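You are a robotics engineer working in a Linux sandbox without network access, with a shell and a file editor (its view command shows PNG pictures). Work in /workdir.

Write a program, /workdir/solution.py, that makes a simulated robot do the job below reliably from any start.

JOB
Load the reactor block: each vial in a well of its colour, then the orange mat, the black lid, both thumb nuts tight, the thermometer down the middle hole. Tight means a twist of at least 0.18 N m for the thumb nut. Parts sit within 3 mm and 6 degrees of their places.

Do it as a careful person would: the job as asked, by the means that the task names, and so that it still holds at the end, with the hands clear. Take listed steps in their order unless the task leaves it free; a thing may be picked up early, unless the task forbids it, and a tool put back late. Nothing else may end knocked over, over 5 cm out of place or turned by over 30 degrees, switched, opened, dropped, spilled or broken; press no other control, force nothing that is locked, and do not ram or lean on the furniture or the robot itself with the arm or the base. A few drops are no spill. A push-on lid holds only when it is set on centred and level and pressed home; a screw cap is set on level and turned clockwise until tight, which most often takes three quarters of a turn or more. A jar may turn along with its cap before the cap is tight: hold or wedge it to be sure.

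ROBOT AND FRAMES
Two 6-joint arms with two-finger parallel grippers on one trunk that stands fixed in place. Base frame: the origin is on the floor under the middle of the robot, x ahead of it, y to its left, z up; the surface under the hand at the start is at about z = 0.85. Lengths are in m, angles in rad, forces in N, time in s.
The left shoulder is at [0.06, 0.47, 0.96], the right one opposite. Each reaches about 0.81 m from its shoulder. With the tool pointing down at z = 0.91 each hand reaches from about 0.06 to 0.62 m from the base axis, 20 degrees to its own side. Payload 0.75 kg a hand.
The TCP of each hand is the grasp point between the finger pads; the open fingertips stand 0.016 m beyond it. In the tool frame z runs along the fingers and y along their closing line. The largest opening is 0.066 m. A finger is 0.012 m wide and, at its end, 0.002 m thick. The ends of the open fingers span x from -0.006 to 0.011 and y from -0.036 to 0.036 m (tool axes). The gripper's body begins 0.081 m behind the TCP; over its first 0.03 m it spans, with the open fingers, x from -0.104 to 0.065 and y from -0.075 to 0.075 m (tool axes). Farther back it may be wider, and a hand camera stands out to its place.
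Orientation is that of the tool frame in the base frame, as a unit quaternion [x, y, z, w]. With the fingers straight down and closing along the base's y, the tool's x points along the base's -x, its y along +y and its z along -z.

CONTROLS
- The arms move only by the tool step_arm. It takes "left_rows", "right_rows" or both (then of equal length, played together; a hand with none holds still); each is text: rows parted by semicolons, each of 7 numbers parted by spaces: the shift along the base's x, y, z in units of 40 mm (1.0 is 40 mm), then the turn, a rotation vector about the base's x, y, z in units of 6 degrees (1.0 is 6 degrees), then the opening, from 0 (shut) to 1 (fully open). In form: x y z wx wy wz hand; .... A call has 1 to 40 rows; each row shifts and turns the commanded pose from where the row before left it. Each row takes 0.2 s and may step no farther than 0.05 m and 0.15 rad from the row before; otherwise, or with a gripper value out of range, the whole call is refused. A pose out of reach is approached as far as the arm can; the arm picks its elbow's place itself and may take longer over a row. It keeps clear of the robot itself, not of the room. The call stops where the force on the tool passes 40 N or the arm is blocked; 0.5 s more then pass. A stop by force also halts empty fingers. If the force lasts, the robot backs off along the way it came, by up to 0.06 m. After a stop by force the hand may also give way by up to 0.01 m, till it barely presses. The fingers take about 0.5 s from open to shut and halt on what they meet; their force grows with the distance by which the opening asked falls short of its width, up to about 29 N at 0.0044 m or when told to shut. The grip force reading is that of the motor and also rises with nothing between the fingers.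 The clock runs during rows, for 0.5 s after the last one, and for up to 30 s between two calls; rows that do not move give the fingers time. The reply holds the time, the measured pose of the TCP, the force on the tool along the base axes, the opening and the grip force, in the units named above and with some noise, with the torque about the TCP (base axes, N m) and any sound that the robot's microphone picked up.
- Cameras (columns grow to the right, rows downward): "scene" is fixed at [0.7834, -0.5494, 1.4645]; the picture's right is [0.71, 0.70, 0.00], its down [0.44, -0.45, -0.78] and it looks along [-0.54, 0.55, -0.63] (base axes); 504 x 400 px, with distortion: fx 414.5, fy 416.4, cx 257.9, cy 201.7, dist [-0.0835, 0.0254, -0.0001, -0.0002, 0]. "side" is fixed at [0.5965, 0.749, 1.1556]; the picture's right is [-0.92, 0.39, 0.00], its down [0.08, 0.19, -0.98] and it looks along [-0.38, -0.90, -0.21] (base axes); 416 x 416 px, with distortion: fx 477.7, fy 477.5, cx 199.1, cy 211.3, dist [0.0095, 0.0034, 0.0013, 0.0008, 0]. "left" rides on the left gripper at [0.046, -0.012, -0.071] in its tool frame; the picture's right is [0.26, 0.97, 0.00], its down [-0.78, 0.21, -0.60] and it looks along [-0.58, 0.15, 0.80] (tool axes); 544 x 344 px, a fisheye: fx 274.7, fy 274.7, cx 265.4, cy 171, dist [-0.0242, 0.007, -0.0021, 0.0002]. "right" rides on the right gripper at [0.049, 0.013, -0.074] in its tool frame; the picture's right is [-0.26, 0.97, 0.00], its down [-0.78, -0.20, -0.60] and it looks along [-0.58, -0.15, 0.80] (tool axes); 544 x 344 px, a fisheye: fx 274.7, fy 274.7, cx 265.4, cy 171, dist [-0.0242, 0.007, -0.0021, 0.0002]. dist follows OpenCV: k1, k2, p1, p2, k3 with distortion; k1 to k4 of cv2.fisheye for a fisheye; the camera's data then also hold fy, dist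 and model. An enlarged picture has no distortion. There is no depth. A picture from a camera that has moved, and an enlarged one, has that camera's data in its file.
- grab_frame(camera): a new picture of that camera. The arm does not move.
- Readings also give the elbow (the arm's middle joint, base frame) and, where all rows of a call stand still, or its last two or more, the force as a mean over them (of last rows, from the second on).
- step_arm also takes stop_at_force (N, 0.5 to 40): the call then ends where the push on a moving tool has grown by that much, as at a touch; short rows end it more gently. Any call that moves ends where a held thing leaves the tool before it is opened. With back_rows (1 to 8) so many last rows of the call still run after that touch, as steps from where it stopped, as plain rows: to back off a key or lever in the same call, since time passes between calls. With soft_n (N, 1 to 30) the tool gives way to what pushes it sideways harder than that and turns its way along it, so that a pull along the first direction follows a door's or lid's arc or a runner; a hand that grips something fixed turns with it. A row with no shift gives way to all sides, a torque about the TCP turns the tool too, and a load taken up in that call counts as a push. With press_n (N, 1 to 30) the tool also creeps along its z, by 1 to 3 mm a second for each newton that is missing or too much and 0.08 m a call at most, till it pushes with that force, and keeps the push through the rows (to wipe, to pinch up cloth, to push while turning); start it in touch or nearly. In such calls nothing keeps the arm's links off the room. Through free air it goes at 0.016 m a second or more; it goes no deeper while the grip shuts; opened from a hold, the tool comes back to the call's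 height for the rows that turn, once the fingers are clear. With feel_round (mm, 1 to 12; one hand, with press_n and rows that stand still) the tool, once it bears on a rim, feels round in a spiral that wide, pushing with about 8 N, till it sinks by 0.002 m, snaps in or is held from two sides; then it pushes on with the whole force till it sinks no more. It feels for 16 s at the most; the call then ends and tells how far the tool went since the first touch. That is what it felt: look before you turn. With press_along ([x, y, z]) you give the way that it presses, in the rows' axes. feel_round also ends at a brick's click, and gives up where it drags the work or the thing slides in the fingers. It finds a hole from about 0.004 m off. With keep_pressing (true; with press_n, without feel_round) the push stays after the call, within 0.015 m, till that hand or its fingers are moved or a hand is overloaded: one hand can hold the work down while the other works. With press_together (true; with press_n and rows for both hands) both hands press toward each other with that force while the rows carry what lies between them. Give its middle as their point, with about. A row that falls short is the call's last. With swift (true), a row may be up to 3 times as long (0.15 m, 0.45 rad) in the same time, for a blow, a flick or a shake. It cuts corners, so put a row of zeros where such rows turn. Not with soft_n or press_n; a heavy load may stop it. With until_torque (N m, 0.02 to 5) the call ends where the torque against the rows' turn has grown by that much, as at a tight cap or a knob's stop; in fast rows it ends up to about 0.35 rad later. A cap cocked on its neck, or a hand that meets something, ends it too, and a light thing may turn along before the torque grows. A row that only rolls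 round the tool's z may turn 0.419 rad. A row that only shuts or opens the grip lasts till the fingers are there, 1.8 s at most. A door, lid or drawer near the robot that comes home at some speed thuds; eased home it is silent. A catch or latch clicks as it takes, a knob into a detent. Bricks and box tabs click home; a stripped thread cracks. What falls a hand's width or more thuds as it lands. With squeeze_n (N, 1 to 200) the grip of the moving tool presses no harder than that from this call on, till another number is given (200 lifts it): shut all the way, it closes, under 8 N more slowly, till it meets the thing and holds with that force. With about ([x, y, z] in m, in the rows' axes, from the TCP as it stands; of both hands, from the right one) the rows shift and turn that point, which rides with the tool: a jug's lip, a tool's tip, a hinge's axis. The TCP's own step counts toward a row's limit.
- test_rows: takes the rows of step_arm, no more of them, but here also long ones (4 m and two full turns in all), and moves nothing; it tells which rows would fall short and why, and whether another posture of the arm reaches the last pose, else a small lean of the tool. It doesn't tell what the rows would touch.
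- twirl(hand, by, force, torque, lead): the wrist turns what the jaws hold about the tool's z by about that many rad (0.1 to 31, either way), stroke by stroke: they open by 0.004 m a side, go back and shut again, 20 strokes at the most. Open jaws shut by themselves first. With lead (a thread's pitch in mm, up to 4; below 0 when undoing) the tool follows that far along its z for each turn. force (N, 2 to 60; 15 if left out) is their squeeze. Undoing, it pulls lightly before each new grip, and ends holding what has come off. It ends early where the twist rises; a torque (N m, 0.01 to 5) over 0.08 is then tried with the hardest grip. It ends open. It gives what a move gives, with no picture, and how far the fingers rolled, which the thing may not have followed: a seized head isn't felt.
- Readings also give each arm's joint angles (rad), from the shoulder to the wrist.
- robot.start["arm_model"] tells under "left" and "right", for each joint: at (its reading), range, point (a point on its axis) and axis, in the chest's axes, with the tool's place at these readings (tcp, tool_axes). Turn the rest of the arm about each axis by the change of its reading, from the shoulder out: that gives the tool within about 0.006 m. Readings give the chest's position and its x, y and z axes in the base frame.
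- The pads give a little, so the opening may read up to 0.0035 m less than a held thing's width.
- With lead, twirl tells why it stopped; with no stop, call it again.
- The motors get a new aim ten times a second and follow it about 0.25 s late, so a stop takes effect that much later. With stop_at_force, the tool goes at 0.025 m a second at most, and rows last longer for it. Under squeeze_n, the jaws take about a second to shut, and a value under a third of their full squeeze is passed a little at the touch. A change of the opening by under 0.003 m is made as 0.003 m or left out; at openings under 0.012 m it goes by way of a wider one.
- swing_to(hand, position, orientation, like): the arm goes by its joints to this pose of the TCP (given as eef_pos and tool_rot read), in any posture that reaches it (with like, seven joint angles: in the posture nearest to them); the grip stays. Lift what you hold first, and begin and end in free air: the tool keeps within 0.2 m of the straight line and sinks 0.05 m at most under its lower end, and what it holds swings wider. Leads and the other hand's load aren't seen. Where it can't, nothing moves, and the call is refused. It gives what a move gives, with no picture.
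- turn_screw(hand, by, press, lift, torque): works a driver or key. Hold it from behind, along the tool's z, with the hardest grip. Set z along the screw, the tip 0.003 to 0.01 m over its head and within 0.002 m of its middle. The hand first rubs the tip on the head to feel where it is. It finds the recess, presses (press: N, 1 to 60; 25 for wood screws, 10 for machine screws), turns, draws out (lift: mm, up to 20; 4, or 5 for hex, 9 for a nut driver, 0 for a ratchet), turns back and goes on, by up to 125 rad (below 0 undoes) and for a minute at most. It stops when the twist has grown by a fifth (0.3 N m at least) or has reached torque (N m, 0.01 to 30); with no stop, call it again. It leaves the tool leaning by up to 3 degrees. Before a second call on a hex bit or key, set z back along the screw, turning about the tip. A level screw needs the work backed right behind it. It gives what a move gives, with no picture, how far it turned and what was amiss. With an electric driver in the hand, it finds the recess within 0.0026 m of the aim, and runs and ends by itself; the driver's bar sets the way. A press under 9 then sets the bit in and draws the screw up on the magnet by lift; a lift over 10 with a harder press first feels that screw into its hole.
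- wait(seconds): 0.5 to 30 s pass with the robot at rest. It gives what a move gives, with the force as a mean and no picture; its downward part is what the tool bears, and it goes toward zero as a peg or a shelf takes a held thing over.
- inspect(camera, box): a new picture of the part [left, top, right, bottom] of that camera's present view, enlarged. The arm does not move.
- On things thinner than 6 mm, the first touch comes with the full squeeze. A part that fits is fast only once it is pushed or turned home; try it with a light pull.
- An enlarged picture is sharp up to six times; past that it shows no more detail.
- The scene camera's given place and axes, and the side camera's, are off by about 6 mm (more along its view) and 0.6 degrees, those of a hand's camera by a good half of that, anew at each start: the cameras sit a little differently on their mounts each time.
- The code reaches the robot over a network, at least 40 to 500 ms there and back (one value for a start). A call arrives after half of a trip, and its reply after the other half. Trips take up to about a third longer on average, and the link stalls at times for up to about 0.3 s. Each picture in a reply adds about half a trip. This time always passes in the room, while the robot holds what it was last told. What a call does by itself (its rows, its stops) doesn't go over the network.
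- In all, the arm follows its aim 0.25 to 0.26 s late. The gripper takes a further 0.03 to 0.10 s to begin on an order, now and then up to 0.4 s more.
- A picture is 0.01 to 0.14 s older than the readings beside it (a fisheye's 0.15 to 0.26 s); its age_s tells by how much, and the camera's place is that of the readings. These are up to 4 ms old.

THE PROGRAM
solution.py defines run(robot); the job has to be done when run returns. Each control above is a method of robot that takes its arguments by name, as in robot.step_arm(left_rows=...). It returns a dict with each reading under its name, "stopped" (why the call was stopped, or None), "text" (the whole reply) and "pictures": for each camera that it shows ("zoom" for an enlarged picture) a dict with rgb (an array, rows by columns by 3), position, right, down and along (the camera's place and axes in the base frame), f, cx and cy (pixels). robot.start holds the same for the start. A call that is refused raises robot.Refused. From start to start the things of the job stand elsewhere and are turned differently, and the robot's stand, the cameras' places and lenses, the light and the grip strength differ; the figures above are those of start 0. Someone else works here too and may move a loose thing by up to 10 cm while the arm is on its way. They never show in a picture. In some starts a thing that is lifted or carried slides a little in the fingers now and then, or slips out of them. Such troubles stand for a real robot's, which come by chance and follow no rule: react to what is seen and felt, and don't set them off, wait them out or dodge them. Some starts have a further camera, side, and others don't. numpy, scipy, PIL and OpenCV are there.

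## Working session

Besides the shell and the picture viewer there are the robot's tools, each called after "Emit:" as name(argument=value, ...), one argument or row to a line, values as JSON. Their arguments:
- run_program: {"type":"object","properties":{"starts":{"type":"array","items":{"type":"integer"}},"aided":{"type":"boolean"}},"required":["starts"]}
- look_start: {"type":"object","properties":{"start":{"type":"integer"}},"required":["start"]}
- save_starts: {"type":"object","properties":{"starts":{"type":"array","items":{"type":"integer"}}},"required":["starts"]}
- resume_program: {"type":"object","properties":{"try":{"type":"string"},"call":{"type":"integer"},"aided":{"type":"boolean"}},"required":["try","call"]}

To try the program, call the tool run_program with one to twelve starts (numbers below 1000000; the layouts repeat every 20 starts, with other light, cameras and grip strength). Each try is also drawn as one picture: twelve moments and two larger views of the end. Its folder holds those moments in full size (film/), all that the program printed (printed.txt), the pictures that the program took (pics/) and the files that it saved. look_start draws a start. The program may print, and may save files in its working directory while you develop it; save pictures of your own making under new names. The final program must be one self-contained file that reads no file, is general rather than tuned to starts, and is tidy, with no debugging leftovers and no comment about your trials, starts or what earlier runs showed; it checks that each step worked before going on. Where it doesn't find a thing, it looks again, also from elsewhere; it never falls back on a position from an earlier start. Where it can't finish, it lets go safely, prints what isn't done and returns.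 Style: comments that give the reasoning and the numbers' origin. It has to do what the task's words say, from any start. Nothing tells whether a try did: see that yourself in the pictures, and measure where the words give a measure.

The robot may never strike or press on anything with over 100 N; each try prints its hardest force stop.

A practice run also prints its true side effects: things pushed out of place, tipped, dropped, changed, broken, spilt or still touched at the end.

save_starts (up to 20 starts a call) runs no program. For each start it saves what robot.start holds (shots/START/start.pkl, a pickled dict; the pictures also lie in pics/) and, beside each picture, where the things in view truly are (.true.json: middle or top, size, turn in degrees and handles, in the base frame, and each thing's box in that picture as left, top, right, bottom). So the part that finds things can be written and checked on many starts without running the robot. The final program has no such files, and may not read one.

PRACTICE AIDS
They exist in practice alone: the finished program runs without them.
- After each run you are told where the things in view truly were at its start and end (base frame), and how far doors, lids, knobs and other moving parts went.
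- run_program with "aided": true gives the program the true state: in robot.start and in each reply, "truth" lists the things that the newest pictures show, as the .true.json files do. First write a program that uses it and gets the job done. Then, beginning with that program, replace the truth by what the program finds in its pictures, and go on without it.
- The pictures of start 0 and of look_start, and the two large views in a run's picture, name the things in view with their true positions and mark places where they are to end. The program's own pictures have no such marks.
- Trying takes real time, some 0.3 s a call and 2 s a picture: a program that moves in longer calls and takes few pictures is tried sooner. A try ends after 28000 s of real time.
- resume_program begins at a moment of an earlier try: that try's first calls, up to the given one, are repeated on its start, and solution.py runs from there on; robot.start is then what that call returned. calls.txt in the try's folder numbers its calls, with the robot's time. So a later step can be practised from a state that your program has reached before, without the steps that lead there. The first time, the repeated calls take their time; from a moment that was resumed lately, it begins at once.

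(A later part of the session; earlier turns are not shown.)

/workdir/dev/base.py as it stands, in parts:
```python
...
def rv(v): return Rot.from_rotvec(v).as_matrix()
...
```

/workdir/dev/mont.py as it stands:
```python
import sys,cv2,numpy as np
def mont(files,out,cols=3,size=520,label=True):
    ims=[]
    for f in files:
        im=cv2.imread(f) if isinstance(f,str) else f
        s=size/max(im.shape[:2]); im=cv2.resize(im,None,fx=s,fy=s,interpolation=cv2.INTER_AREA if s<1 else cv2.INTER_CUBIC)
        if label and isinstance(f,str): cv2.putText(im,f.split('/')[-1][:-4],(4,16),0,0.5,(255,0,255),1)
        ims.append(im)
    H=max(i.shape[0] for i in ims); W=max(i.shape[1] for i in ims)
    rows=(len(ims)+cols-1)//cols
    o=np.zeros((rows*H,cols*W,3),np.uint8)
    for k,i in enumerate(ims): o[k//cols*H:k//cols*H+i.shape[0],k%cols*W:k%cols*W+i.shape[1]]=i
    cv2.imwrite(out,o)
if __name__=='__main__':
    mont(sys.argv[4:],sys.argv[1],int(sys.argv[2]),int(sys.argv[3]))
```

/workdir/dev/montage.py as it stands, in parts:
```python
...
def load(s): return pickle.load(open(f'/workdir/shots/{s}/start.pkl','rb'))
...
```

```bash
cd /workdir; ls runs runs/*/ | head -60; cat runs/004*/printed.txt
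```

```text
runs:
002_start19
003_start0
004_start0
004_start15
004_start3
004_start8

runs/002_start19/:
pics

runs/003_start0/:
calls.txt
film
film.png
pics
printed.txt
solution.py

runs/004_start0/:
calls.txt
e1.pkl
film
film.png
pics
printed.txt
solution.py

runs/004_start15/:
calls.txt
e1.pkl
film
film.png
pics
printed.txt
solution.py

runs/004_start3/:
calls.txt
e1.pkl
film
film.png
pics
printed.txt
solution.py

runs/004_start8/:
calls.txt
e1.pkl
film
film.png
pics
printed.txt
solution.py
0 [-2.1 -0.7  0.6] [-2.7, -3.1, -0.5] 2.9
0 [-3.  -0.3 -0.2] [-9.7, -7.3, -4.4] 4.1
0 [-3.7 -0.7 -0.7] [-9.7, -7.3, -4.0] 5.2
0 [-2.5 -0.4 -0.7] [-9.4, -8.6, -5.1] 6.3
0 [-2.8 -0.2 -0.3] [-8.9, -7.8, -5.3] 7.6
0 [-2.3 -0.9  0.2] [-10.5, -7.5, -5.2] 8.7
0 [-2.2 -0.3  0.7] [-10.0, -7.4, -5.0] 9.8
0 [-2.7  0.   0.1] [-8.9, -7.4, -5.0] 10.9
0 [-0.8 -0.2  0.1] [-3.6, -3.4, -0.7] 12.0
0 [ 0.7 -0.2  0.1] [1.4, 1.1, 2.5] 13.1
0 [ 1.6 -0.7 -1.2] [7.2, 6.2, 3.9] 14.2
0 [ 1.7 -0.8 -3. ] [10.4, 8.1, 4.2] 15.3
0 [ 1.8 -0.2 -4.6] [10.5, 8.6, 3.5] 16.4
0 [ 2.6 -0.5 -4.9] [11.0, 10.0, 2.8] 17.6
0 [ 3.2 -0.5 -5.5] [11.6, 10.4, 3.6] 18.7
0 [ 3.2  0.  -5.3] [12.4, 9.8, 3.3] 19.8
0 [ 3.3  0.5 -4.7] [11.2, 9.7, 3.5] 20.9
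0 [ 3.3 -0.5 -4.5] [12.1, 9.0, 4.1] 22.0
0 [ 1.6 -0.6 -4.5] [9.0, 7.3, 2.1] 23.1
0 [ 0.1 -0.6 -4.4] [4.8, 3.3, -0.9] 24.2
0 [-1.4 -0.6 -4.3] [-0.9, -0.4, -3.7] 25.3
1 [-1.1 -1.8 -3.9] [-4.6, -3.4, -5.4] 26.4
1 [-0.6 -2.5 -2.6] [-6.3, -6.6, -5.7] 27.5
1 [-0.1 -3.3 -1.4] [-7.5, -7.1, -5.7] 28.6
1 [-0.9 -2.8 -1. ] [-9.3, -9.0, -5.7] 29.8
1 [-0.9 -3.  -0.3] [-9.1, -8.8, -5.6] 30.8
1 [-0.4 -2.7  0.5] [-8.5, -8.9, -5.3] 31.9
1 [-0.2 -2.2 -0.2] [-8.7, -8.8, -5.3] 33.0
1 [-1.1 -2.   0. ] [-7.7, -7.3, -3.6] 34.2
1 [-1.  -0.4  0.1] [-4.1, -4.0, -1.0] 35.3
1 [-1.   1.1  0.1] [-1.6, 0.2, 0.9] 36.4
1 [-0.5  2.1  0.1] [4.0, 3.5, 4.0] 37.5
1 [-0.7  1.6 -2.4] [7.8, 7.6, 3.9] 38.6
1 [-1.   1.3 -4.9] [9.7, 9.7, 3.5] 39.8
1 [-0.6  2.  -5.2] [10.7, 11.0, 2.9] 40.9
1 [-0.6  2.1 -5.5] [11.1, 10.8, 3.7] 42.0
1 [ 0.1  1.8 -6.1] [11.0, 12.1, 4.3] 43.1
1 [-0.5  1.1 -5.9] [11.2, 10.1, 3.4] 44.1
1 [-1.8  1.3 -5.7] [11.5, 10.6, 4.3] 45.2
1 [-1.9 -0.3 -5.7] [2.1, 4.1, -2.9] 46.3
1 [-1.8 -1.8 -5.4] [-4.5, -3.1, -5.0] 47.4
1 [-1.3 -2.8 -5. ] [-4.2, -4.6, -6.0] 48.5
2 [-1.3 -2.3 -4.3] [-5.2, -4.6, -6.9] 49.6
2 [-0.9 -2.2 -4.7] [-4.0, -4.0, -5.2] 50.8
2 [-0.9 -2.2 -4.1] [-5.4, -4.6, -5.6] 51.9
2 [-0.5 -1.8 -3.8] [-5.4, -4.9, -6.7] 53.1
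2 [-0.6 -2.2 -3.5] [-5.4, -4.7, -5.7] 54.2
2 [-0.7 -1.9 -3.9] [-5.4, -5.5, -6.2] 55.4
2 [-0.4 -1.7 -2.7] [-5.9, -5.2, -5.6] 56.5
2 [-0.5 -1.9 -3.1] [-5.4, -5.7, -5.7] 57.7
2 [-0.2 -1.6 -1.5] [0.9, 0.1, 0.2] 58.8
2 [ 0.3 -1.1 -0.3] [5.5, 4.3, 3.7] 59.8
2 [ 0.7 -0.7  0.8] [5.6, 3.9, 5.2] 60.9
2 [ 0.8 -0.5  0.4] [5.0, 4.3, 5.1] 62.0
2 [ 0.7 -0.4  0.4] [5.0, 4.8, 4.9] 63.1
2 [ 0.7 -0.5  0.4] [5.5, 4.3, 4.4] 64.2
2 [ 1.1 -0.2  1.7] [3.3, 1.8, 4.0] 65.4
2 [ 0.8 -0.4  1.6] [4.2, 2.8, 5.2] 66.6
2 [ 0.5 -0.5  1.3] [5.0, 3.9, 5.0] 67.7
2 [ 0.2 -0.9  0.4] [4.9, 3.6, 4.8] 68.8
2 [ 0.1 -0.9 -1.2] [-0.4, 0.8, 0.7] 69.9
2 [-0.5 -1.5 -2.7] [-3.6, -3.7, -2.9] 71.0
2 [-0.9 -1.9 -3.4] [-5.7, -5.7, -5.9] 72.2
wait [-0.7 -1.7 -2.7] [-4.4, -4.0, -4.3]
wait [-0.5 -1.4 -2.3] [-3.3, -2.9, -3.0]
wait [-0.6 -1.1 -2. ] [-2.3, -2.8, -2.4]
wait [-0.5 -0.9 -1.8] [-1.9, -1.7, -1.6]
right hand would fall short: row 1 (row 1: joint 5 at its end (1 is at the shoulder); short by 0.004 m and 0.017 rad; no clear posture reaches the last pose from here; it does with the tool turned by [0.489, -0.192, 0.017] rad about the base axes)
right hand would fall short: row 1 (row 1: joint 5 at its end (1 is at the shoulder); short by 0.013 m and 0.122 rad; no clear posture reaches the last pose from here; it does with the tool turned by [0.436, -0.297, -0.017] rad about the base axes)
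0 [ 0.7 -0.2 -4.5] [5.9, 6.7, 0.8] 3.0
0 [-0.6 -0.2 -4.4] [0.7, 2.0, -2.7] 4.0
0 [-1.5 -0.9 -4.2] [-3.2, -3.2, -5.4] 4.9
0 [-2.2 -0.8 -3.1] [-5.7, -4.9, -7.7] 5.9
0 [-2.6 -1.5 -2.3] [-7.7, -7.3, -6.0] 7.0
0 [-2.7 -1.3 -0.3] [-9.1, -7.6, -5.8] 8.0
0 [-2.7 -1.5 -0.2] [-9.5, -8.5, -6.0] 9.0
0 [-2.9 -1.   0.2] [-10.5, -8.7, -4.7] 9.9
0 [-0.6 -1.8  0.6] [-6.0, -4.2, -4.0] 10.8
0 [ 0.9 -1.8  0.6] [-0.4, -1.3, -0.7] 11.8
0 [ 1.5 -0.5  0.5] [5.8, 3.1, 2.3] 12.7
0 [ 2.1 -0.8 -0.2] [7.8, 6.2, 4.8] 13.7
0 [ 1.8 -0.6 -2.2] [10.7, 8.6, 3.0] 14.6
0 [ 1.9  0.2 -2.7] [12.3, 10.5, 3.8] 15.6
0 [ 2.3 -0.9 -4.1] [12.1, 10.0, 3.1] 16.5
0 [ 2.1 -0.1 -4.2] [12.8, 10.3, 3.6] 17.5
0 [ 1.4  0.  -4. ] [11.6, 10.5, 3.9] 18.5
0 [ 1.8 -0.3 -4.2] [12.0, 11.1, 3.8] 19.4
0 [ 0.  -0.3 -4.2] [8.6, 7.4, -0.5] 20.4
0 [-1.6 -0.3 -4. ] [3.1, 2.6, -3.1] 21.4
0 [-2.3 -1.  -3.7] [-0.4, -0.5, -3.0] 22.3
1 [-1.6 -1.7 -2.5] [-6.7, -5.6, -6.2] 23.2
1 [-1.4 -3.  -2. ] [-5.6, -7.2, -6.4] 24.2
1 [-1.7 -3.  -0.5] [-7.7, -6.5, -7.0] 25.1
1 [-1.9 -3.1  0.6] [-8.6, -8.5, -5.4] 26.1
1 [-1.3 -3.6  0.8] [-9.3, -8.1, -5.6] 27.0
1 [-1.5 -3.6  0.6] [-8.7, -8.9, -4.6] 28.0
1 [-1.5 -3.3  1. ] [-9.3, -9.6, -5.8] 29.0
1 [-1.3 -3.3  0.9] [-8.0, -7.4, -4.0] 29.9
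1 [-1.2 -1.7  1. ] [-6.2, -4.6, -2.5] 30.9
1 [-1.2 -0.2  1.1] [0.2, 0.3, 1.0] 31.8
1 [-1.   0.6  1. ] [2.3, 2.1, 1.0] 32.8
1 [-0.1  1.1  0.8] [6.5, 6.4, 3.3] 33.7
1 [-0.1  0.9 -0.7] [8.1, 7.7, 4.5] 34.7
1 [-0.3  0.7 -2.9] [11.6, 9.6, 3.7] 35.6
1 [ 0.3  1.1 -3. ] [10.5, 9.7, 3.4] 36.6
1 [ 0.4  0.7 -4.3] [11.7, 11.6, 4.4] 37.5
1 [ 0.2  1.4 -3.2] [11.0, 11.2, 3.5] 38.5
1 [ 0.3  1.3 -3.6] [11.9, 11.4, 2.8] 39.4
1 [ 0.2 -0.2 -3.5] [9.9, 7.6, 3.2] 40.4
1 [ 0.2 -1.8 -3.5] [1.4, 0.0, -2.4] 41.3
1 [-0.2 -2.6 -3.3] [-3.4, -4.2, -3.8] 42.2
2 [-0.1 -2.4 -3.6] [-4.0, -4.3, -6.0] 43.2
2 [-0.4 -2.6 -4.7] [-4.1, -4.1, -6.6] 44.2
2 [-0.3 -2.7 -4.8] [-4.5, -4.1, -6.5] 45.2
2 [-0.7 -2.4 -5.3] [-3.0, -3.4, -7.3] 46.2
2 [-0.9 -1.7 -5.4] [-4.0, -3.5, -6.8] 47.2
2 [-1.1 -1.8 -6.1] [-2.7, -3.0, -7.5] 48.1
2 [-1.  -1.9 -6.8] [-2.3, -1.5, -7.4] 49.1
2 [-1.  -1.7 -7.2] [-1.2, -2.0, -7.2] 50.0
2 [-0.9 -1.6 -5.3] [-0.3, -0.5, -5.5] 51.0
2 [-0.8 -1.6 -3.4] [3.0, 1.7, -0.2] 51.9
2 [ 0.1 -1.1 -1.7] [5.5, 4.6, 2.8] 52.9
2 [ 0.5 -0.8 -0.2] [5.8, 5.7, 4.3] 53.8
2 [ 0.5 -0.4  0.2] [7.8, 7.8, 4.9] 54.8
2 [ 0.4 -0.2  0.5] [7.5, 6.9, 5.2] 55.8
2 [ 0.6 -0.4  1.1] [6.7, 6.9, 5.0] 56.7
2 [ 0.7 -0.1  1.9] [7.0, 6.0, 4.8] 57.7
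2 [ 0.8 -0.5  2. ] [6.8, 5.0, 4.7] 58.7
2 [ 0.5 -0.2  2. ] [6.2, 5.8, 4.7] 59.7
2 [ 0.4 -0.3  0.3] [4.2, 3.6, 2.0] 60.6
2 [ 0.4 -0.3 -1.3] [1.8, 2.4, 0.2] 61.5
2 [-0.4 -0.9 -2.9] [-1.0, -1.7, -3.1] 62.5
wait [-0.3 -0.8 -2.5] [-0.9, -0.8, -2.9]
wait [-0.3 -0.8 -2. ] [-0.7, -0.4, -2.8]
wait [-0.2 -0.7 -1.7] [0.4, 0.6, -1.6]
wait [-0.3 -0.9 -1.3] [0.4, -0.1, -1.4]
right hand would fall short: row 1 (row 1: the arm is stretched; short by 0.023 m and 0.192 rad; no clear posture reaches the last pose from here; it does with the tool turned by [0.489, -0.192, 0.0] rad about the base axes)
right hand would fall short: row 1 (row 1: joint 5 at its end (1 is at the shoulder); short by 0.014 m and 0.262 rad; no clear posture reaches the last pose from here; it does with the tool turned by [0.506, -0.087, -0.105] rad about the base axes)
right hand would fall short: row 1 (row 1: the arm is stretched; short by 0.027 m and 0.297 rad; no clear posture reaches the last pose from here)
right hand would fall short: row 1 (row 1: joint 5 at its end (1 is at the shoulder); short by 0.018 m and 0.157 rad; no clear posture reaches the last pose from here; it does with the tool turned by [0.384, -0.349, 0.07] rad about the base axes)
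0 [-2.8 -0.2  1.7] [-4.4, -3.4, 1.2] 3.0
0 [-3.6 -0.9  1.7] [-5.0, -4.0, 0.1] 3.9
0 [-4.  -1.5  0.4] [-9.1, -7.5, -2.5] 4.9
0 [-3.7 -1.5 -0.2] [-9.8, -7.0, -5.7] 5.8
0 [-4.5 -2.3 -0.4] [-9.1, -8.0, -4.2] 6.8
0 [-4. -2. -1.] [-9.4, -7.8, -4.0] 7.8
0 [-3.8 -1.1 -0.8] [-9.5, -6.7, -4.1] 8.7
0 [-3.4 -1.5 -1.1] [-9.9, -7.6, -4.5] 9.6
0 [-1.8 -1.6 -0.7] [-4.3, -3.4, -3.0] 10.5
0 [-0.4 -1.4 -0.7] [2.7, 2.0, 1.7] 11.5
0 [ 0.6 -1.  -0.8] [5.1, 5.4, 3.4] 12.5
0 [ 0.3 -0.3 -2.5] [9.4, 8.0, 3.7] 13.4
0 [ 0.3 -0.9 -5. ] [12.7, 9.2, 3.2] 14.4
0 [ 0.7 -1.4 -4.4] [11.9, 10.5, 3.3] 15.3
0 [ 0.5 -0.9 -4.7] [11.9, 10.2, 3.4] 16.2
0 [ 0.6 -1.3 -4.9] [12.1, 9.7, 4.2] 17.2
0 [ 0.9 -0.8 -4. ] [12.1, 10.4, 3.1] 18.1
0 [ 0.9 -1.6 -4.8] [11.6, 10.4, 3.1] 19.0
0 [-1.1 -1.8 -4.4] [4.6, 5.8, -0.1] 20.2
0 [-2.6 -1.8 -4.3] [1.3, 1.0, -3.2] 21.1
0 [-2.7 -2.  -3.6] [-4.9, -3.8, -6.0] 22.1
1 [-2.2 -3.3 -2.5] [-5.8, -5.4, -5.3] 23.0
1 [-2.4 -4.  -1.8] [-8.0, -7.4, -5.4] 24.0
1 [-1.7 -4.2 -0.4] [-8.6, -9.2, -4.8] 24.9
1 [-2.5 -3.8 -0.8] [-8.6, -9.9, -5.2] 25.8
1 [-2.5 -4.3  0. ] [-10.0, -8.7, -5.4] 26.8
1 [-2.  -3.9 -0.2] [-8.7, -7.9, -5.0] 27.7
1 [-2.4 -3.9 -0.7] [-8.3, -8.8, -4.4] 28.6
1 [-2.7 -4.  -0.9] [-8.1, -9.0, -4.8] 29.6
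1 [-2.2 -2.  -0.6] [-2.7, -1.6, -0.5] 30.6
1 [-2.  -0.7 -0.7] [2.4, 2.5, 3.2] 31.6
1 [-1.5 -0.1 -0.7] [3.9, 5.0, 3.8] 32.5
1 [-0.8  0.7 -0.9] [6.5, 6.0, 4.2] 33.5
1 [ 0.1  0.2 -1.5] [7.2, 6.4, 3.0] 34.4
1 [-0.3  0.4 -3.2] [9.1, 8.8, 3.6] 35.4
1 [ 0.   0.7 -4.4] [9.5, 9.3, 4.0] 36.3
1 [-0.2  0.8 -5.5] [11.8, 10.5, 2.9] 37.3
1 [-0.5  1.  -5.9] [11.0, 11.3, 2.3] 38.2
1 [-0.5  0.2 -5.1] [12.0, 10.7, 3.4] 39.2
1 [-0.6 -1.4 -5. ] [7.7, 6.2, 0.7] 40.1
1 [-0.9 -2.6 -4.9] [2.6, 1.7, -2.1] 41.0
1 [-1.4 -3.4 -4.7] [-3.0, -3.4, -5.1] 41.9
2 [-1.8 -3.5 -6. ] [-2.6, -2.0, -5.9] 42.9
2 [-2.  -3.5 -5.9] [-2.5, -2.9, -5.9] 43.8
2 [-2.  -3.5 -6.1] [-2.1, -3.2, -6.6] 44.8
2 [-1.4 -3.2 -5.3] [-2.6, -3.1, -5.9] 45.7
2 [-1.4 -3.  -5.5] [-3.9, -1.9, -6.3] 46.7
2 [-1.4 -3.  -5.9] [-2.7, -2.6, -5.5] 47.6
2 [-1.4 -2.9 -6.2] [-4.2, -3.1, -5.4] 48.6
2 [-1.4 -3.1 -5.7] [-3.2, -2.9, -5.8] 49.5
2 [-1.3 -2.9 -4. ] [1.4, 1.0, -0.7] 50.4
2 [-0.4 -2.  -2.3] [3.6, 3.8, 2.2] 51.4
2 [ 0.  -1.6 -0.8] [3.5, 4.3, 2.5] 52.4
2 [ 0.3 -1.3  0.2] [6.1, 5.0, 4.0] 53.4
2 [ 0.6 -1.2  0.8] [5.8, 5.3, 4.4] 54.3
2 [ 0.5 -1.1  0.9] [5.1, 5.3, 4.7] 55.2
2 [ 0.5 -1.3  1.1] [5.4, 4.6, 4.2] 56.2
2 [ 0.4 -1.3  1.8] [4.9, 3.1, 4.7] 57.1
2 [ 0.3 -1.3  1.3] [5.3, 3.4, 4.7] 58.1
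2 [ 0.2 -1.4  1.9] [5.4, 4.1, 4.4] 59.0
2 [ 0.  -1.5  0.1] [6.2, 4.7, 3.5] 59.9
2 [-0.6 -2.1 -1.4] [-0.5, -0.7, -2.2] 60.9
2 [-1.3 -2.7 -2.8] [-4.5, -3.9, -4.5] 61.8
wait [-1.2 -2.5 -2.3] [-3.0, -3.1, -4.9]
wait [-1.2 -2.4 -1.7] [-1.4, -2.6, -3.5]
wait [-1.1 -2.2 -1.3] [-1.6, -1.5, -1.7]
wait [-1.1 -2.4 -1.2] [1.1, 2.5, 0.0]
right hand would fall short: row 1 (row 1: joint 5 at its end (1 is at the shoulder); short by 0.004 m and 0.017 rad; no clear posture reaches the last pose from here; it does with the tool turned by [0.489, -0.192, 0.0] rad about the base axes)
right hand would fall short: row 1 (row 1: joint 5 at its end (1 is at the shoulder); short by 0.012 m and 0.122 rad; no clear posture reaches the last pose from here; it does with the tool turned by [0.436, -0.297, -0.017] rad about the base axes)
0 [-1.2  0.2  1.1] [0.0, 0.6, 3.0] 2.8
0 [-2.1 -0.5  1. ] [-2.4, -1.6, -0.4] 3.7
0 [-2.5 -1.4  1.1] [-7.6, -6.8, -2.7] 4.5
0 [-3.4 -2.  -0.1] [-9.4, -8.4, -4.1] 5.3
0 [-2.5 -2.1 -0.5] [-10.0, -8.2, -4.2] 6.2
0 [-3.2 -2.5 -0.9] [-9.7, -8.2, -3.9] 7.0
0 [-2.9 -1.9 -0.5] [-10.2, -8.2, -5.3] 7.8
0 [-2.8 -2.3 -0.5] [-10.6, -7.8, -5.1] 8.7
0 [-1.1 -2.2 -0.9] [-4.9, -4.0, -3.3] 9.5
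0 [ 0.4 -2.2 -0.9] [2.4, 1.8, 1.1] 10.3
0 [ 0.9 -1.1 -0.8] [6.1, 4.7, 3.6] 11.1
0 [ 1.2 -1.1 -1.8] [8.4, 7.1, 4.4] 12.0
0 [ 1.8 -0.4 -2.2] [7.9, 8.1, 3.4] 12.8
0 [ 1.7 -0.6 -4.1] [10.5, 9.5, 2.4] 13.6
0 [ 1.7 -0.1 -5.2] [11.6, 9.1, 3.8] 14.5
0 [ 1.9  0.5 -4.8] [13.3, 10.9, 3.0] 15.3
0 [ 1.1 -0.2 -4.6] [12.6, 9.2, 4.2] 16.1
0 [ 2.  -0.6 -4.8] [13.0, 10.0, 3.9] 17.0
0 [ 0.2 -0.3 -4.8] [8.2, 6.6, -0.5] 17.8
0 [-1.4 -0.2 -4.7] [3.0, 2.3, -1.1] 18.6
0 [-2.1 -0.9 -4.4] [-5.1, -4.7, -5.3] 19.4
1 [-1.8 -2.5 -3.7] [-5.7, -4.4, -5.6] 20.3
1 [-1.4 -3.1 -2.5] [-5.6, -6.1, -5.5] 21.1
1 [-2.  -2.7 -0.6] [-8.6, -7.8, -5.7] 21.9
1 [-1.2 -2.8 -0.3] [-9.3, -8.6, -4.7] 22.8
1 [-1.5 -2.9 -0.4] [-9.1, -8.9, -5.4] 23.6
1 [-1.4 -3.8  0. ] [-9.3, -9.0, -4.4] 24.4
1 [-1.6 -3.6 -0.4] [-8.7, -9.2, -5.3] 25.3
1 [-1.7 -3.3  0. ] [-8.8, -9.3, -5.6] 26.1
1 [-1.6 -1.7  0.1] [-4.3, -3.5, -1.2] 26.9
1 [-1.6 -0.2  0.1] [0.4, -0.1, 0.3] 27.8
1 [-0.7  0.3 -0.2] [6.2, 5.3, 4.4] 28.6
1 [-0.8  1.1 -1. ] [6.4, 6.1, 4.6] 29.4
1 [-0.3  0.6 -2.3] [7.4, 7.3, 3.9] 30.2
1 [-0.7  1.2 -3.7] [10.1, 9.0, 3.8] 31.1
1 [-0.7  1.4 -4.7] [11.6, 10.6, 4.1] 31.9
1 [-0.8  1.8 -5.6] [11.6, 9.9, 3.4] 32.8
1 [-0.1  1.7 -5.2] [11.5, 10.6, 2.6] 33.6
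1 [-0.8  1.5 -5.7] [12.1, 10.9, 3.2] 34.4
1 [-0.9 -0.1 -5.7] [7.5, 6.4, 0.4] 35.2
1 [-0.9 -1.6 -5.5] [3.7, 3.8, -2.8] 36.1
1 [-1.4 -2.6 -5.1] [-2.4, -2.6, -6.1] 36.9
2 [-1.2 -2.5 -5.2] [-3.5, -4.0, -6.1] 37.7
2 [-1.6 -2.9 -6.2] [-3.2, -2.1, -5.9] 38.6
2 [-1.1 -2.5 -5.6] [-3.4, -3.1, -6.5] 39.4
2 [-1.4 -2.8 -6.9] [-2.4, -1.7, -6.6] 40.2
2 [-1.1 -2.4 -6.9] [-2.0, -1.5, -5.3] 41.0
2 [-1.3 -2.3 -6.1] [-2.8, -2.5, -6.8] 41.9
2 [-1.3 -2.5 -6.2] [-2.7, -3.3, -6.5] 42.7
2 [-0.9 -2.1 -5.5] [-3.5, -2.4, -6.6] 43.5
2 [-0.9 -2.  -3.8] [3.3, 2.2, -1.1] 44.4
2 [-0.3 -1.6 -2.5] [3.9, 3.3, 1.2] 45.2
2 [ 0.1 -1.3 -1. ] [3.2, 2.4, 1.8] 46.0
2 [ 0.9 -0.5 -0.2] [6.5, 4.8, 5.0] 46.9
2 [ 0.9 -0.5  0.6] [7.5, 5.1, 5.0] 47.7
2 [ 0.5 -0.8 -0. ] [7.9, 6.2, 4.7] 48.5
2 [ 0.7 -0.5  1. ] [5.4, 4.8, 4.7] 49.4
2 [ 0.1 -1.   0.5] [6.4, 5.1, 4.2] 50.2
2 [ 0.  -1.1 -0.5] [6.0, 5.6, 5.0] 51.0
2 [ 0.4 -0.7  0.8] [4.2, 3.6, 4.2] 51.9
2 [ 0.4 -0.7 -0.8] [4.7, 2.6, 1.0] 52.7
2 [-0.1 -1.1 -2.3] [0.5, 1.3, -1.1] 53.5
2 [-1.2 -1.8 -3.5] [-1.0, -2.0, -3.2] 54.4
wait [-1.2 -1.7 -3. ] [-1.8, -1.7, -3.6]
wait [-0.8 -1.8 -2.6] [-1.1, -2.7, -3.4]
wait [-0.8 -1.7 -2.2] [-0.3, -0.4, -2.2]
wait [-0.9 -1.4 -2.2] [-0.6, -0.6, -1.7]
right hand would fall short: row 1 (row 1: joint 5 at its end (1 is at the shoulder); short by 0.008 m and 0.07 rad; no clear posture reaches the last pose from here; it does with the tool turned by [0.489, -0.192, 0.0] rad about the base axes)
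right hand would fall short: row 1 (row 1: joint 5 at its end (1 is at the shoulder); short by 0.015 m and 0.157 rad; no clear posture reaches the last pose from here; it does with the tool turned by [0.436, -0.297, -0.017] rad about the base axes)
right hand would fall short: row 1 (row 1: joint 5 at its end (1 is at the shoulder); short by 0.003 m and 0.017 rad; no clear posture reaches the last pose from here; it does with the tool turned by [0.524, 0.017, -0.052] rad about the base axes)
```

```bash
cd /workdir; python3 dev/mont.py v/a.png 5 310 $(ls runs/004_start0/pics/*zoom.png | head -15)
```

```text
(no output)
```

View /workdir/v/a.png

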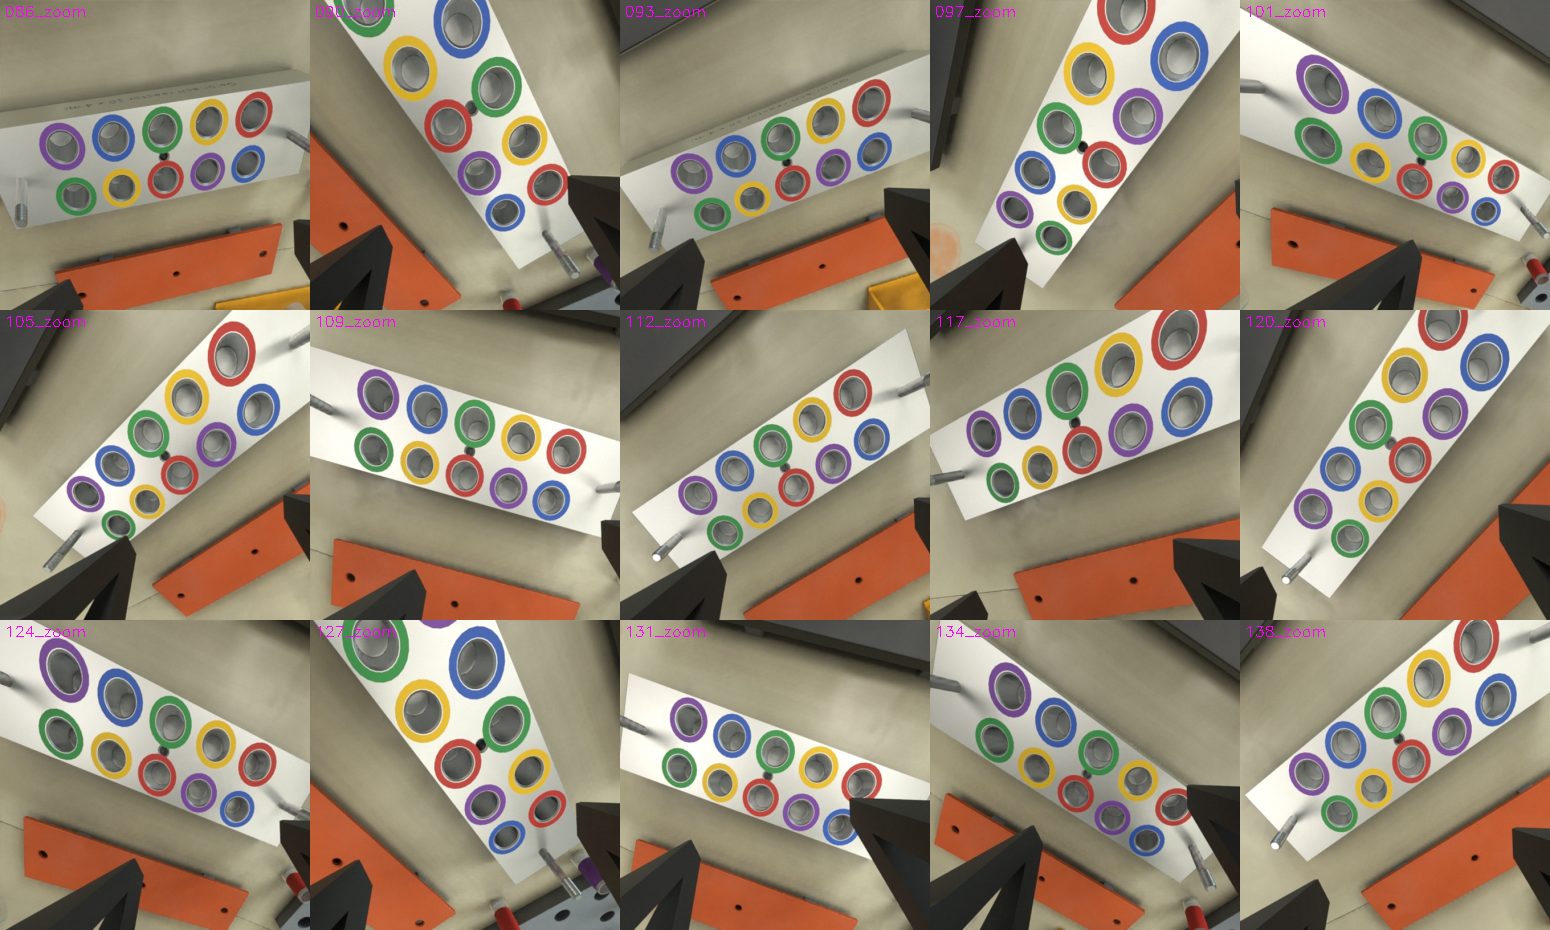

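```bash
cd /workdir; cat > dev/vis0.py <<'E'
import sys; sys.path.insert(0,'/workdir/dev')
from base import *
from scipy.optimize import least_squares
from scipy.ndimage import map_coordinates, gaussian_filter
HUES={'red':0,'yellow':45,'green':132,'blue':220,'purple':272}
def rings(rgb):
    hsv=cv2.cvtColor(cv2.GaussianBlur(rgb,(0,0),0.8),cv2.COLOR_RGB2HSV_FULL).astype(float); h=hsv[...,0]*360/256
    out=[]
    for c,h0 in HUES.items():
        m=((np.abs((h-h0+180)%360-180)<{'red':14,'yellow':14}.get(c,24))&(hsv[...,1]>{'yellow':130}.get(c,70))&(hsv[...,2]>50)).astype(np.uint8)
        cs,hi=cv2.findContours(m,cv2.RETR_CCOMP,cv2.CHAIN_APPROX_NONE)
        for k,ct in enumerate(cs):
            if hi[0][k][3]>=0 or hi[0][k][2]<0 or len(ct)<40: continue
            e=cv2.fitEllipse(ct); A=np.pi*e[1][0]*e[1][1]/4
            if abs(cv2.contourArea(ct)/A-1)>0.03: continue
            f=np.zeros_like(m); cv2.drawContours(f,[ct],0,1,-1)
            fill=(m&f).sum()/f.sum()
            if 0.3<fill<0.7: out.append((c,np.array(e[0]),e))
    return out
PAT=[['red','yellow','green','blue','purple'],['blue','purple','red','yellow','green']]
def wells(px=0.028,py=0.028): return [(PAT[j][i],np.array([(i-2)*px,(j-.5)*py,0])) for j in range(2) for i in range(5)]
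def K(p): return np.array([[p['f'],0,p['cx']],[0,p.get('fy',p['f']),p['cy']],[0,0,1]])
def proj(p,R,t,X):
    Y=X@R.T+t; return np.c_[Y[:,0]/Y[:,2]*p['f']+p['cx'],Y[:,1]/Y[:,2]*p['f']+p['cy']]
def pnp(p,W):
    import itertools
    rs=rings(p['rgb']); best=(0,None)
    if len(rs)<5: return None
    X=np.array([w[1] for w in W]); rng=np.random.default_rng(0)
    for it in range(300):
        idx=rng.choice(len(rs),4,replace=False); js=[rng.choice([j for j,w in enumerate(W) if w[0]==rs[i][0]]) for i in idx]
        if len(set(js))<4: continue
        H=cv2.getPerspectiveTransform(X[js,:2].astype('f4'),np.array([rs[i][1] for i in idx],'f4'))
        uv=cv2.perspectiveTransform(X[None,:,:2],H)[0]
        m=[(j,i) for j in range(10) for i in range(len(rs)) if rs[i][0]==W[j][0] and np.linalg.norm(uv[j]-rs[i][1])<6]
        if len(set(i for j,i in m))>best[0]: best=(len(set(i for j,i in m)),m)
    if best[0]<6: return None
    m=best[1]
    ok,r,t=cv2.solvePnP(X[[j for j,i in m]],np.array([rs[i][1] for j,i in m]),K(p),None,flags=cv2.SOLVEPNP_IPPE)
    return rv(r.ravel()),t.ravel()
def edges(p,R,t,W,rad,w=4):
    im=gaussian_filter(p['rgb'].astype(float),(0.7,0.7,0)); a=np.linspace(0,2*np.pi,48,endpoint=False); d=np.c_[np.cos(a),np.sin(a),0*a]
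    out=[]
    for j,(c,x) in enumerate(W):
        uv=proj(p,R,t,x+rad*d); tn=proj(p,R,t,x+rad*d+1e-5*np.c_[-d[:,1],d[:,0],0*a])-uv; n=np.c_[tn[:,1],-tn[:,0]]; n/=np.linalg.norm(n,axis=1)[:,None]
        n*=np.sign(np.sum(n*(uv-proj(p,R,t,x[None])),1))[:,None]
        s=np.arange(-w,w+.01,.25); P=uv[:,None]+n[:,None]*s[None,:,None]
        v=np.stack([map_coordinates(im[...,k],[P[...,1],P[...,0]],order=1,cval=np.nan) for k in range(3)],-1)
        ch=v.max(-1)-v.min(-1); g=ch[:,:-4]-ch[:,4:]
        for i in range(len(a)):
            if np.isnan(g[i]).any() or g[i].max()<8 or v[i,-1].mean()<80: continue
            gg=np.maximum(g[i]-0.4*g[i].max(),0); o=(gg*s[2:-2]).sum()/gg.sum()
            out.append((j,d[i],uv[i]+n[i]*o,n[i]))
    return [np.array(x) for x in zip(*out)]
def refine(p,R,t,geo=(0.028,0.028,0.0128),free=False):
    geo=np.array(geo)
    for w in(7,4,3):
        j,d,uv,n=edges(p,R,t,wells(*geo[:2]),geo[2],w)
        def f(x):
            g=geo+np.r_[0,x[6:]] if free else geo
            X=np.array([q[1] for q in wells(*g[:2])])[j]+g[2]*d
            return np.sum((proj(p,rv(x[:3])@R,t+x[3:6],X)-uv)*n,1)
        s=least_squares(f,np.zeros(8 if free else 6),loss='soft_l1',f_scale=0.3,x_scale=0.001); x=s.x
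        R=rv(x[:3])@R;t=t+x[3:6]
        if free: geo=geo+np.r_[0,x[6:]]
    return R,t,geo,np.median(np.abs(s.fun))
E
cat > dev/a1.py <<'E'
from vis0 import *
log=pickle.load(open('/workdir/runs/004_start0/e1.pkl','rb'))
k=0
for n,a,r in log:
    if n!='inspect': continue
    p=r['pictures']['zoom']; q=pnp(p,wells())
    if q is None: print('none'); continue
    R,t,g,e=refine(p,*q,free=True); print(np.round(g*1000,2),round(e,2),np.round(t,3))
    k+=1
    if k==8:
        s=8000; xs,ys=np.meshgrid(np.arange(-0.115*s,0.115*s)/s,np.arange(-.04*s,.04*s)/s)
        uv=proj(p,R,t,np.c_[xs.ravel(),ys.ravel(),0*xs.ravel()]).reshape(*xs.shape,2).astype('f4')
        im=cv2.remap(p['rgb'],uv[...,0],uv[...,1],cv2.INTER_CUBIC)
        for x in (-.104,-.088,0,.088,.104): cv2.line(im,(int((x+.115)*s),0),(int((x+.115)*s),999),(255,0,255),1)
        for y in (-.029,0,.029): cv2.line(im,(0,int((y+.04)*s)),(9999,int((y+.04)*s)),(255,0,255),1)
        cv2.imwrite('/workdir/v/a.png',im[...,::-1])
    if k>10: break
E
cd dev; python3 a1.py
```

```text
[28.   28.02 11.73] 0.14 [-0.004 -0.102  0.197]
[28.   28.01 11.75] 0.16 [ 0.003 -0.076  0.132]
[28.   28.02 11.72] 0.15 [ 0.005 -0.073  0.173]
[28.   27.94 11.72] 0.18 [-0.016 -0.07   0.164]
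[28.   28.03 11.7 ] 0.17 [-0.039 -0.073  0.144]
[28.  28.  11.7] 0.15 [-0.019 -0.068  0.139]
[28.   28.   11.69] 0.15 [-0.017 -0.096  0.164]
[28.   28.01 11.68] 0.19 [-0.012 -0.08   0.186]
[28.   27.94 11.7 ] 0.17 [ 0.006 -0.117  0.161]
[28.   27.99 11.71] 0.19 [ 0.012 -0.096  0.191]
[28.  28.  11.7] 0.15 [-0.022 -0.083  0.127]
```

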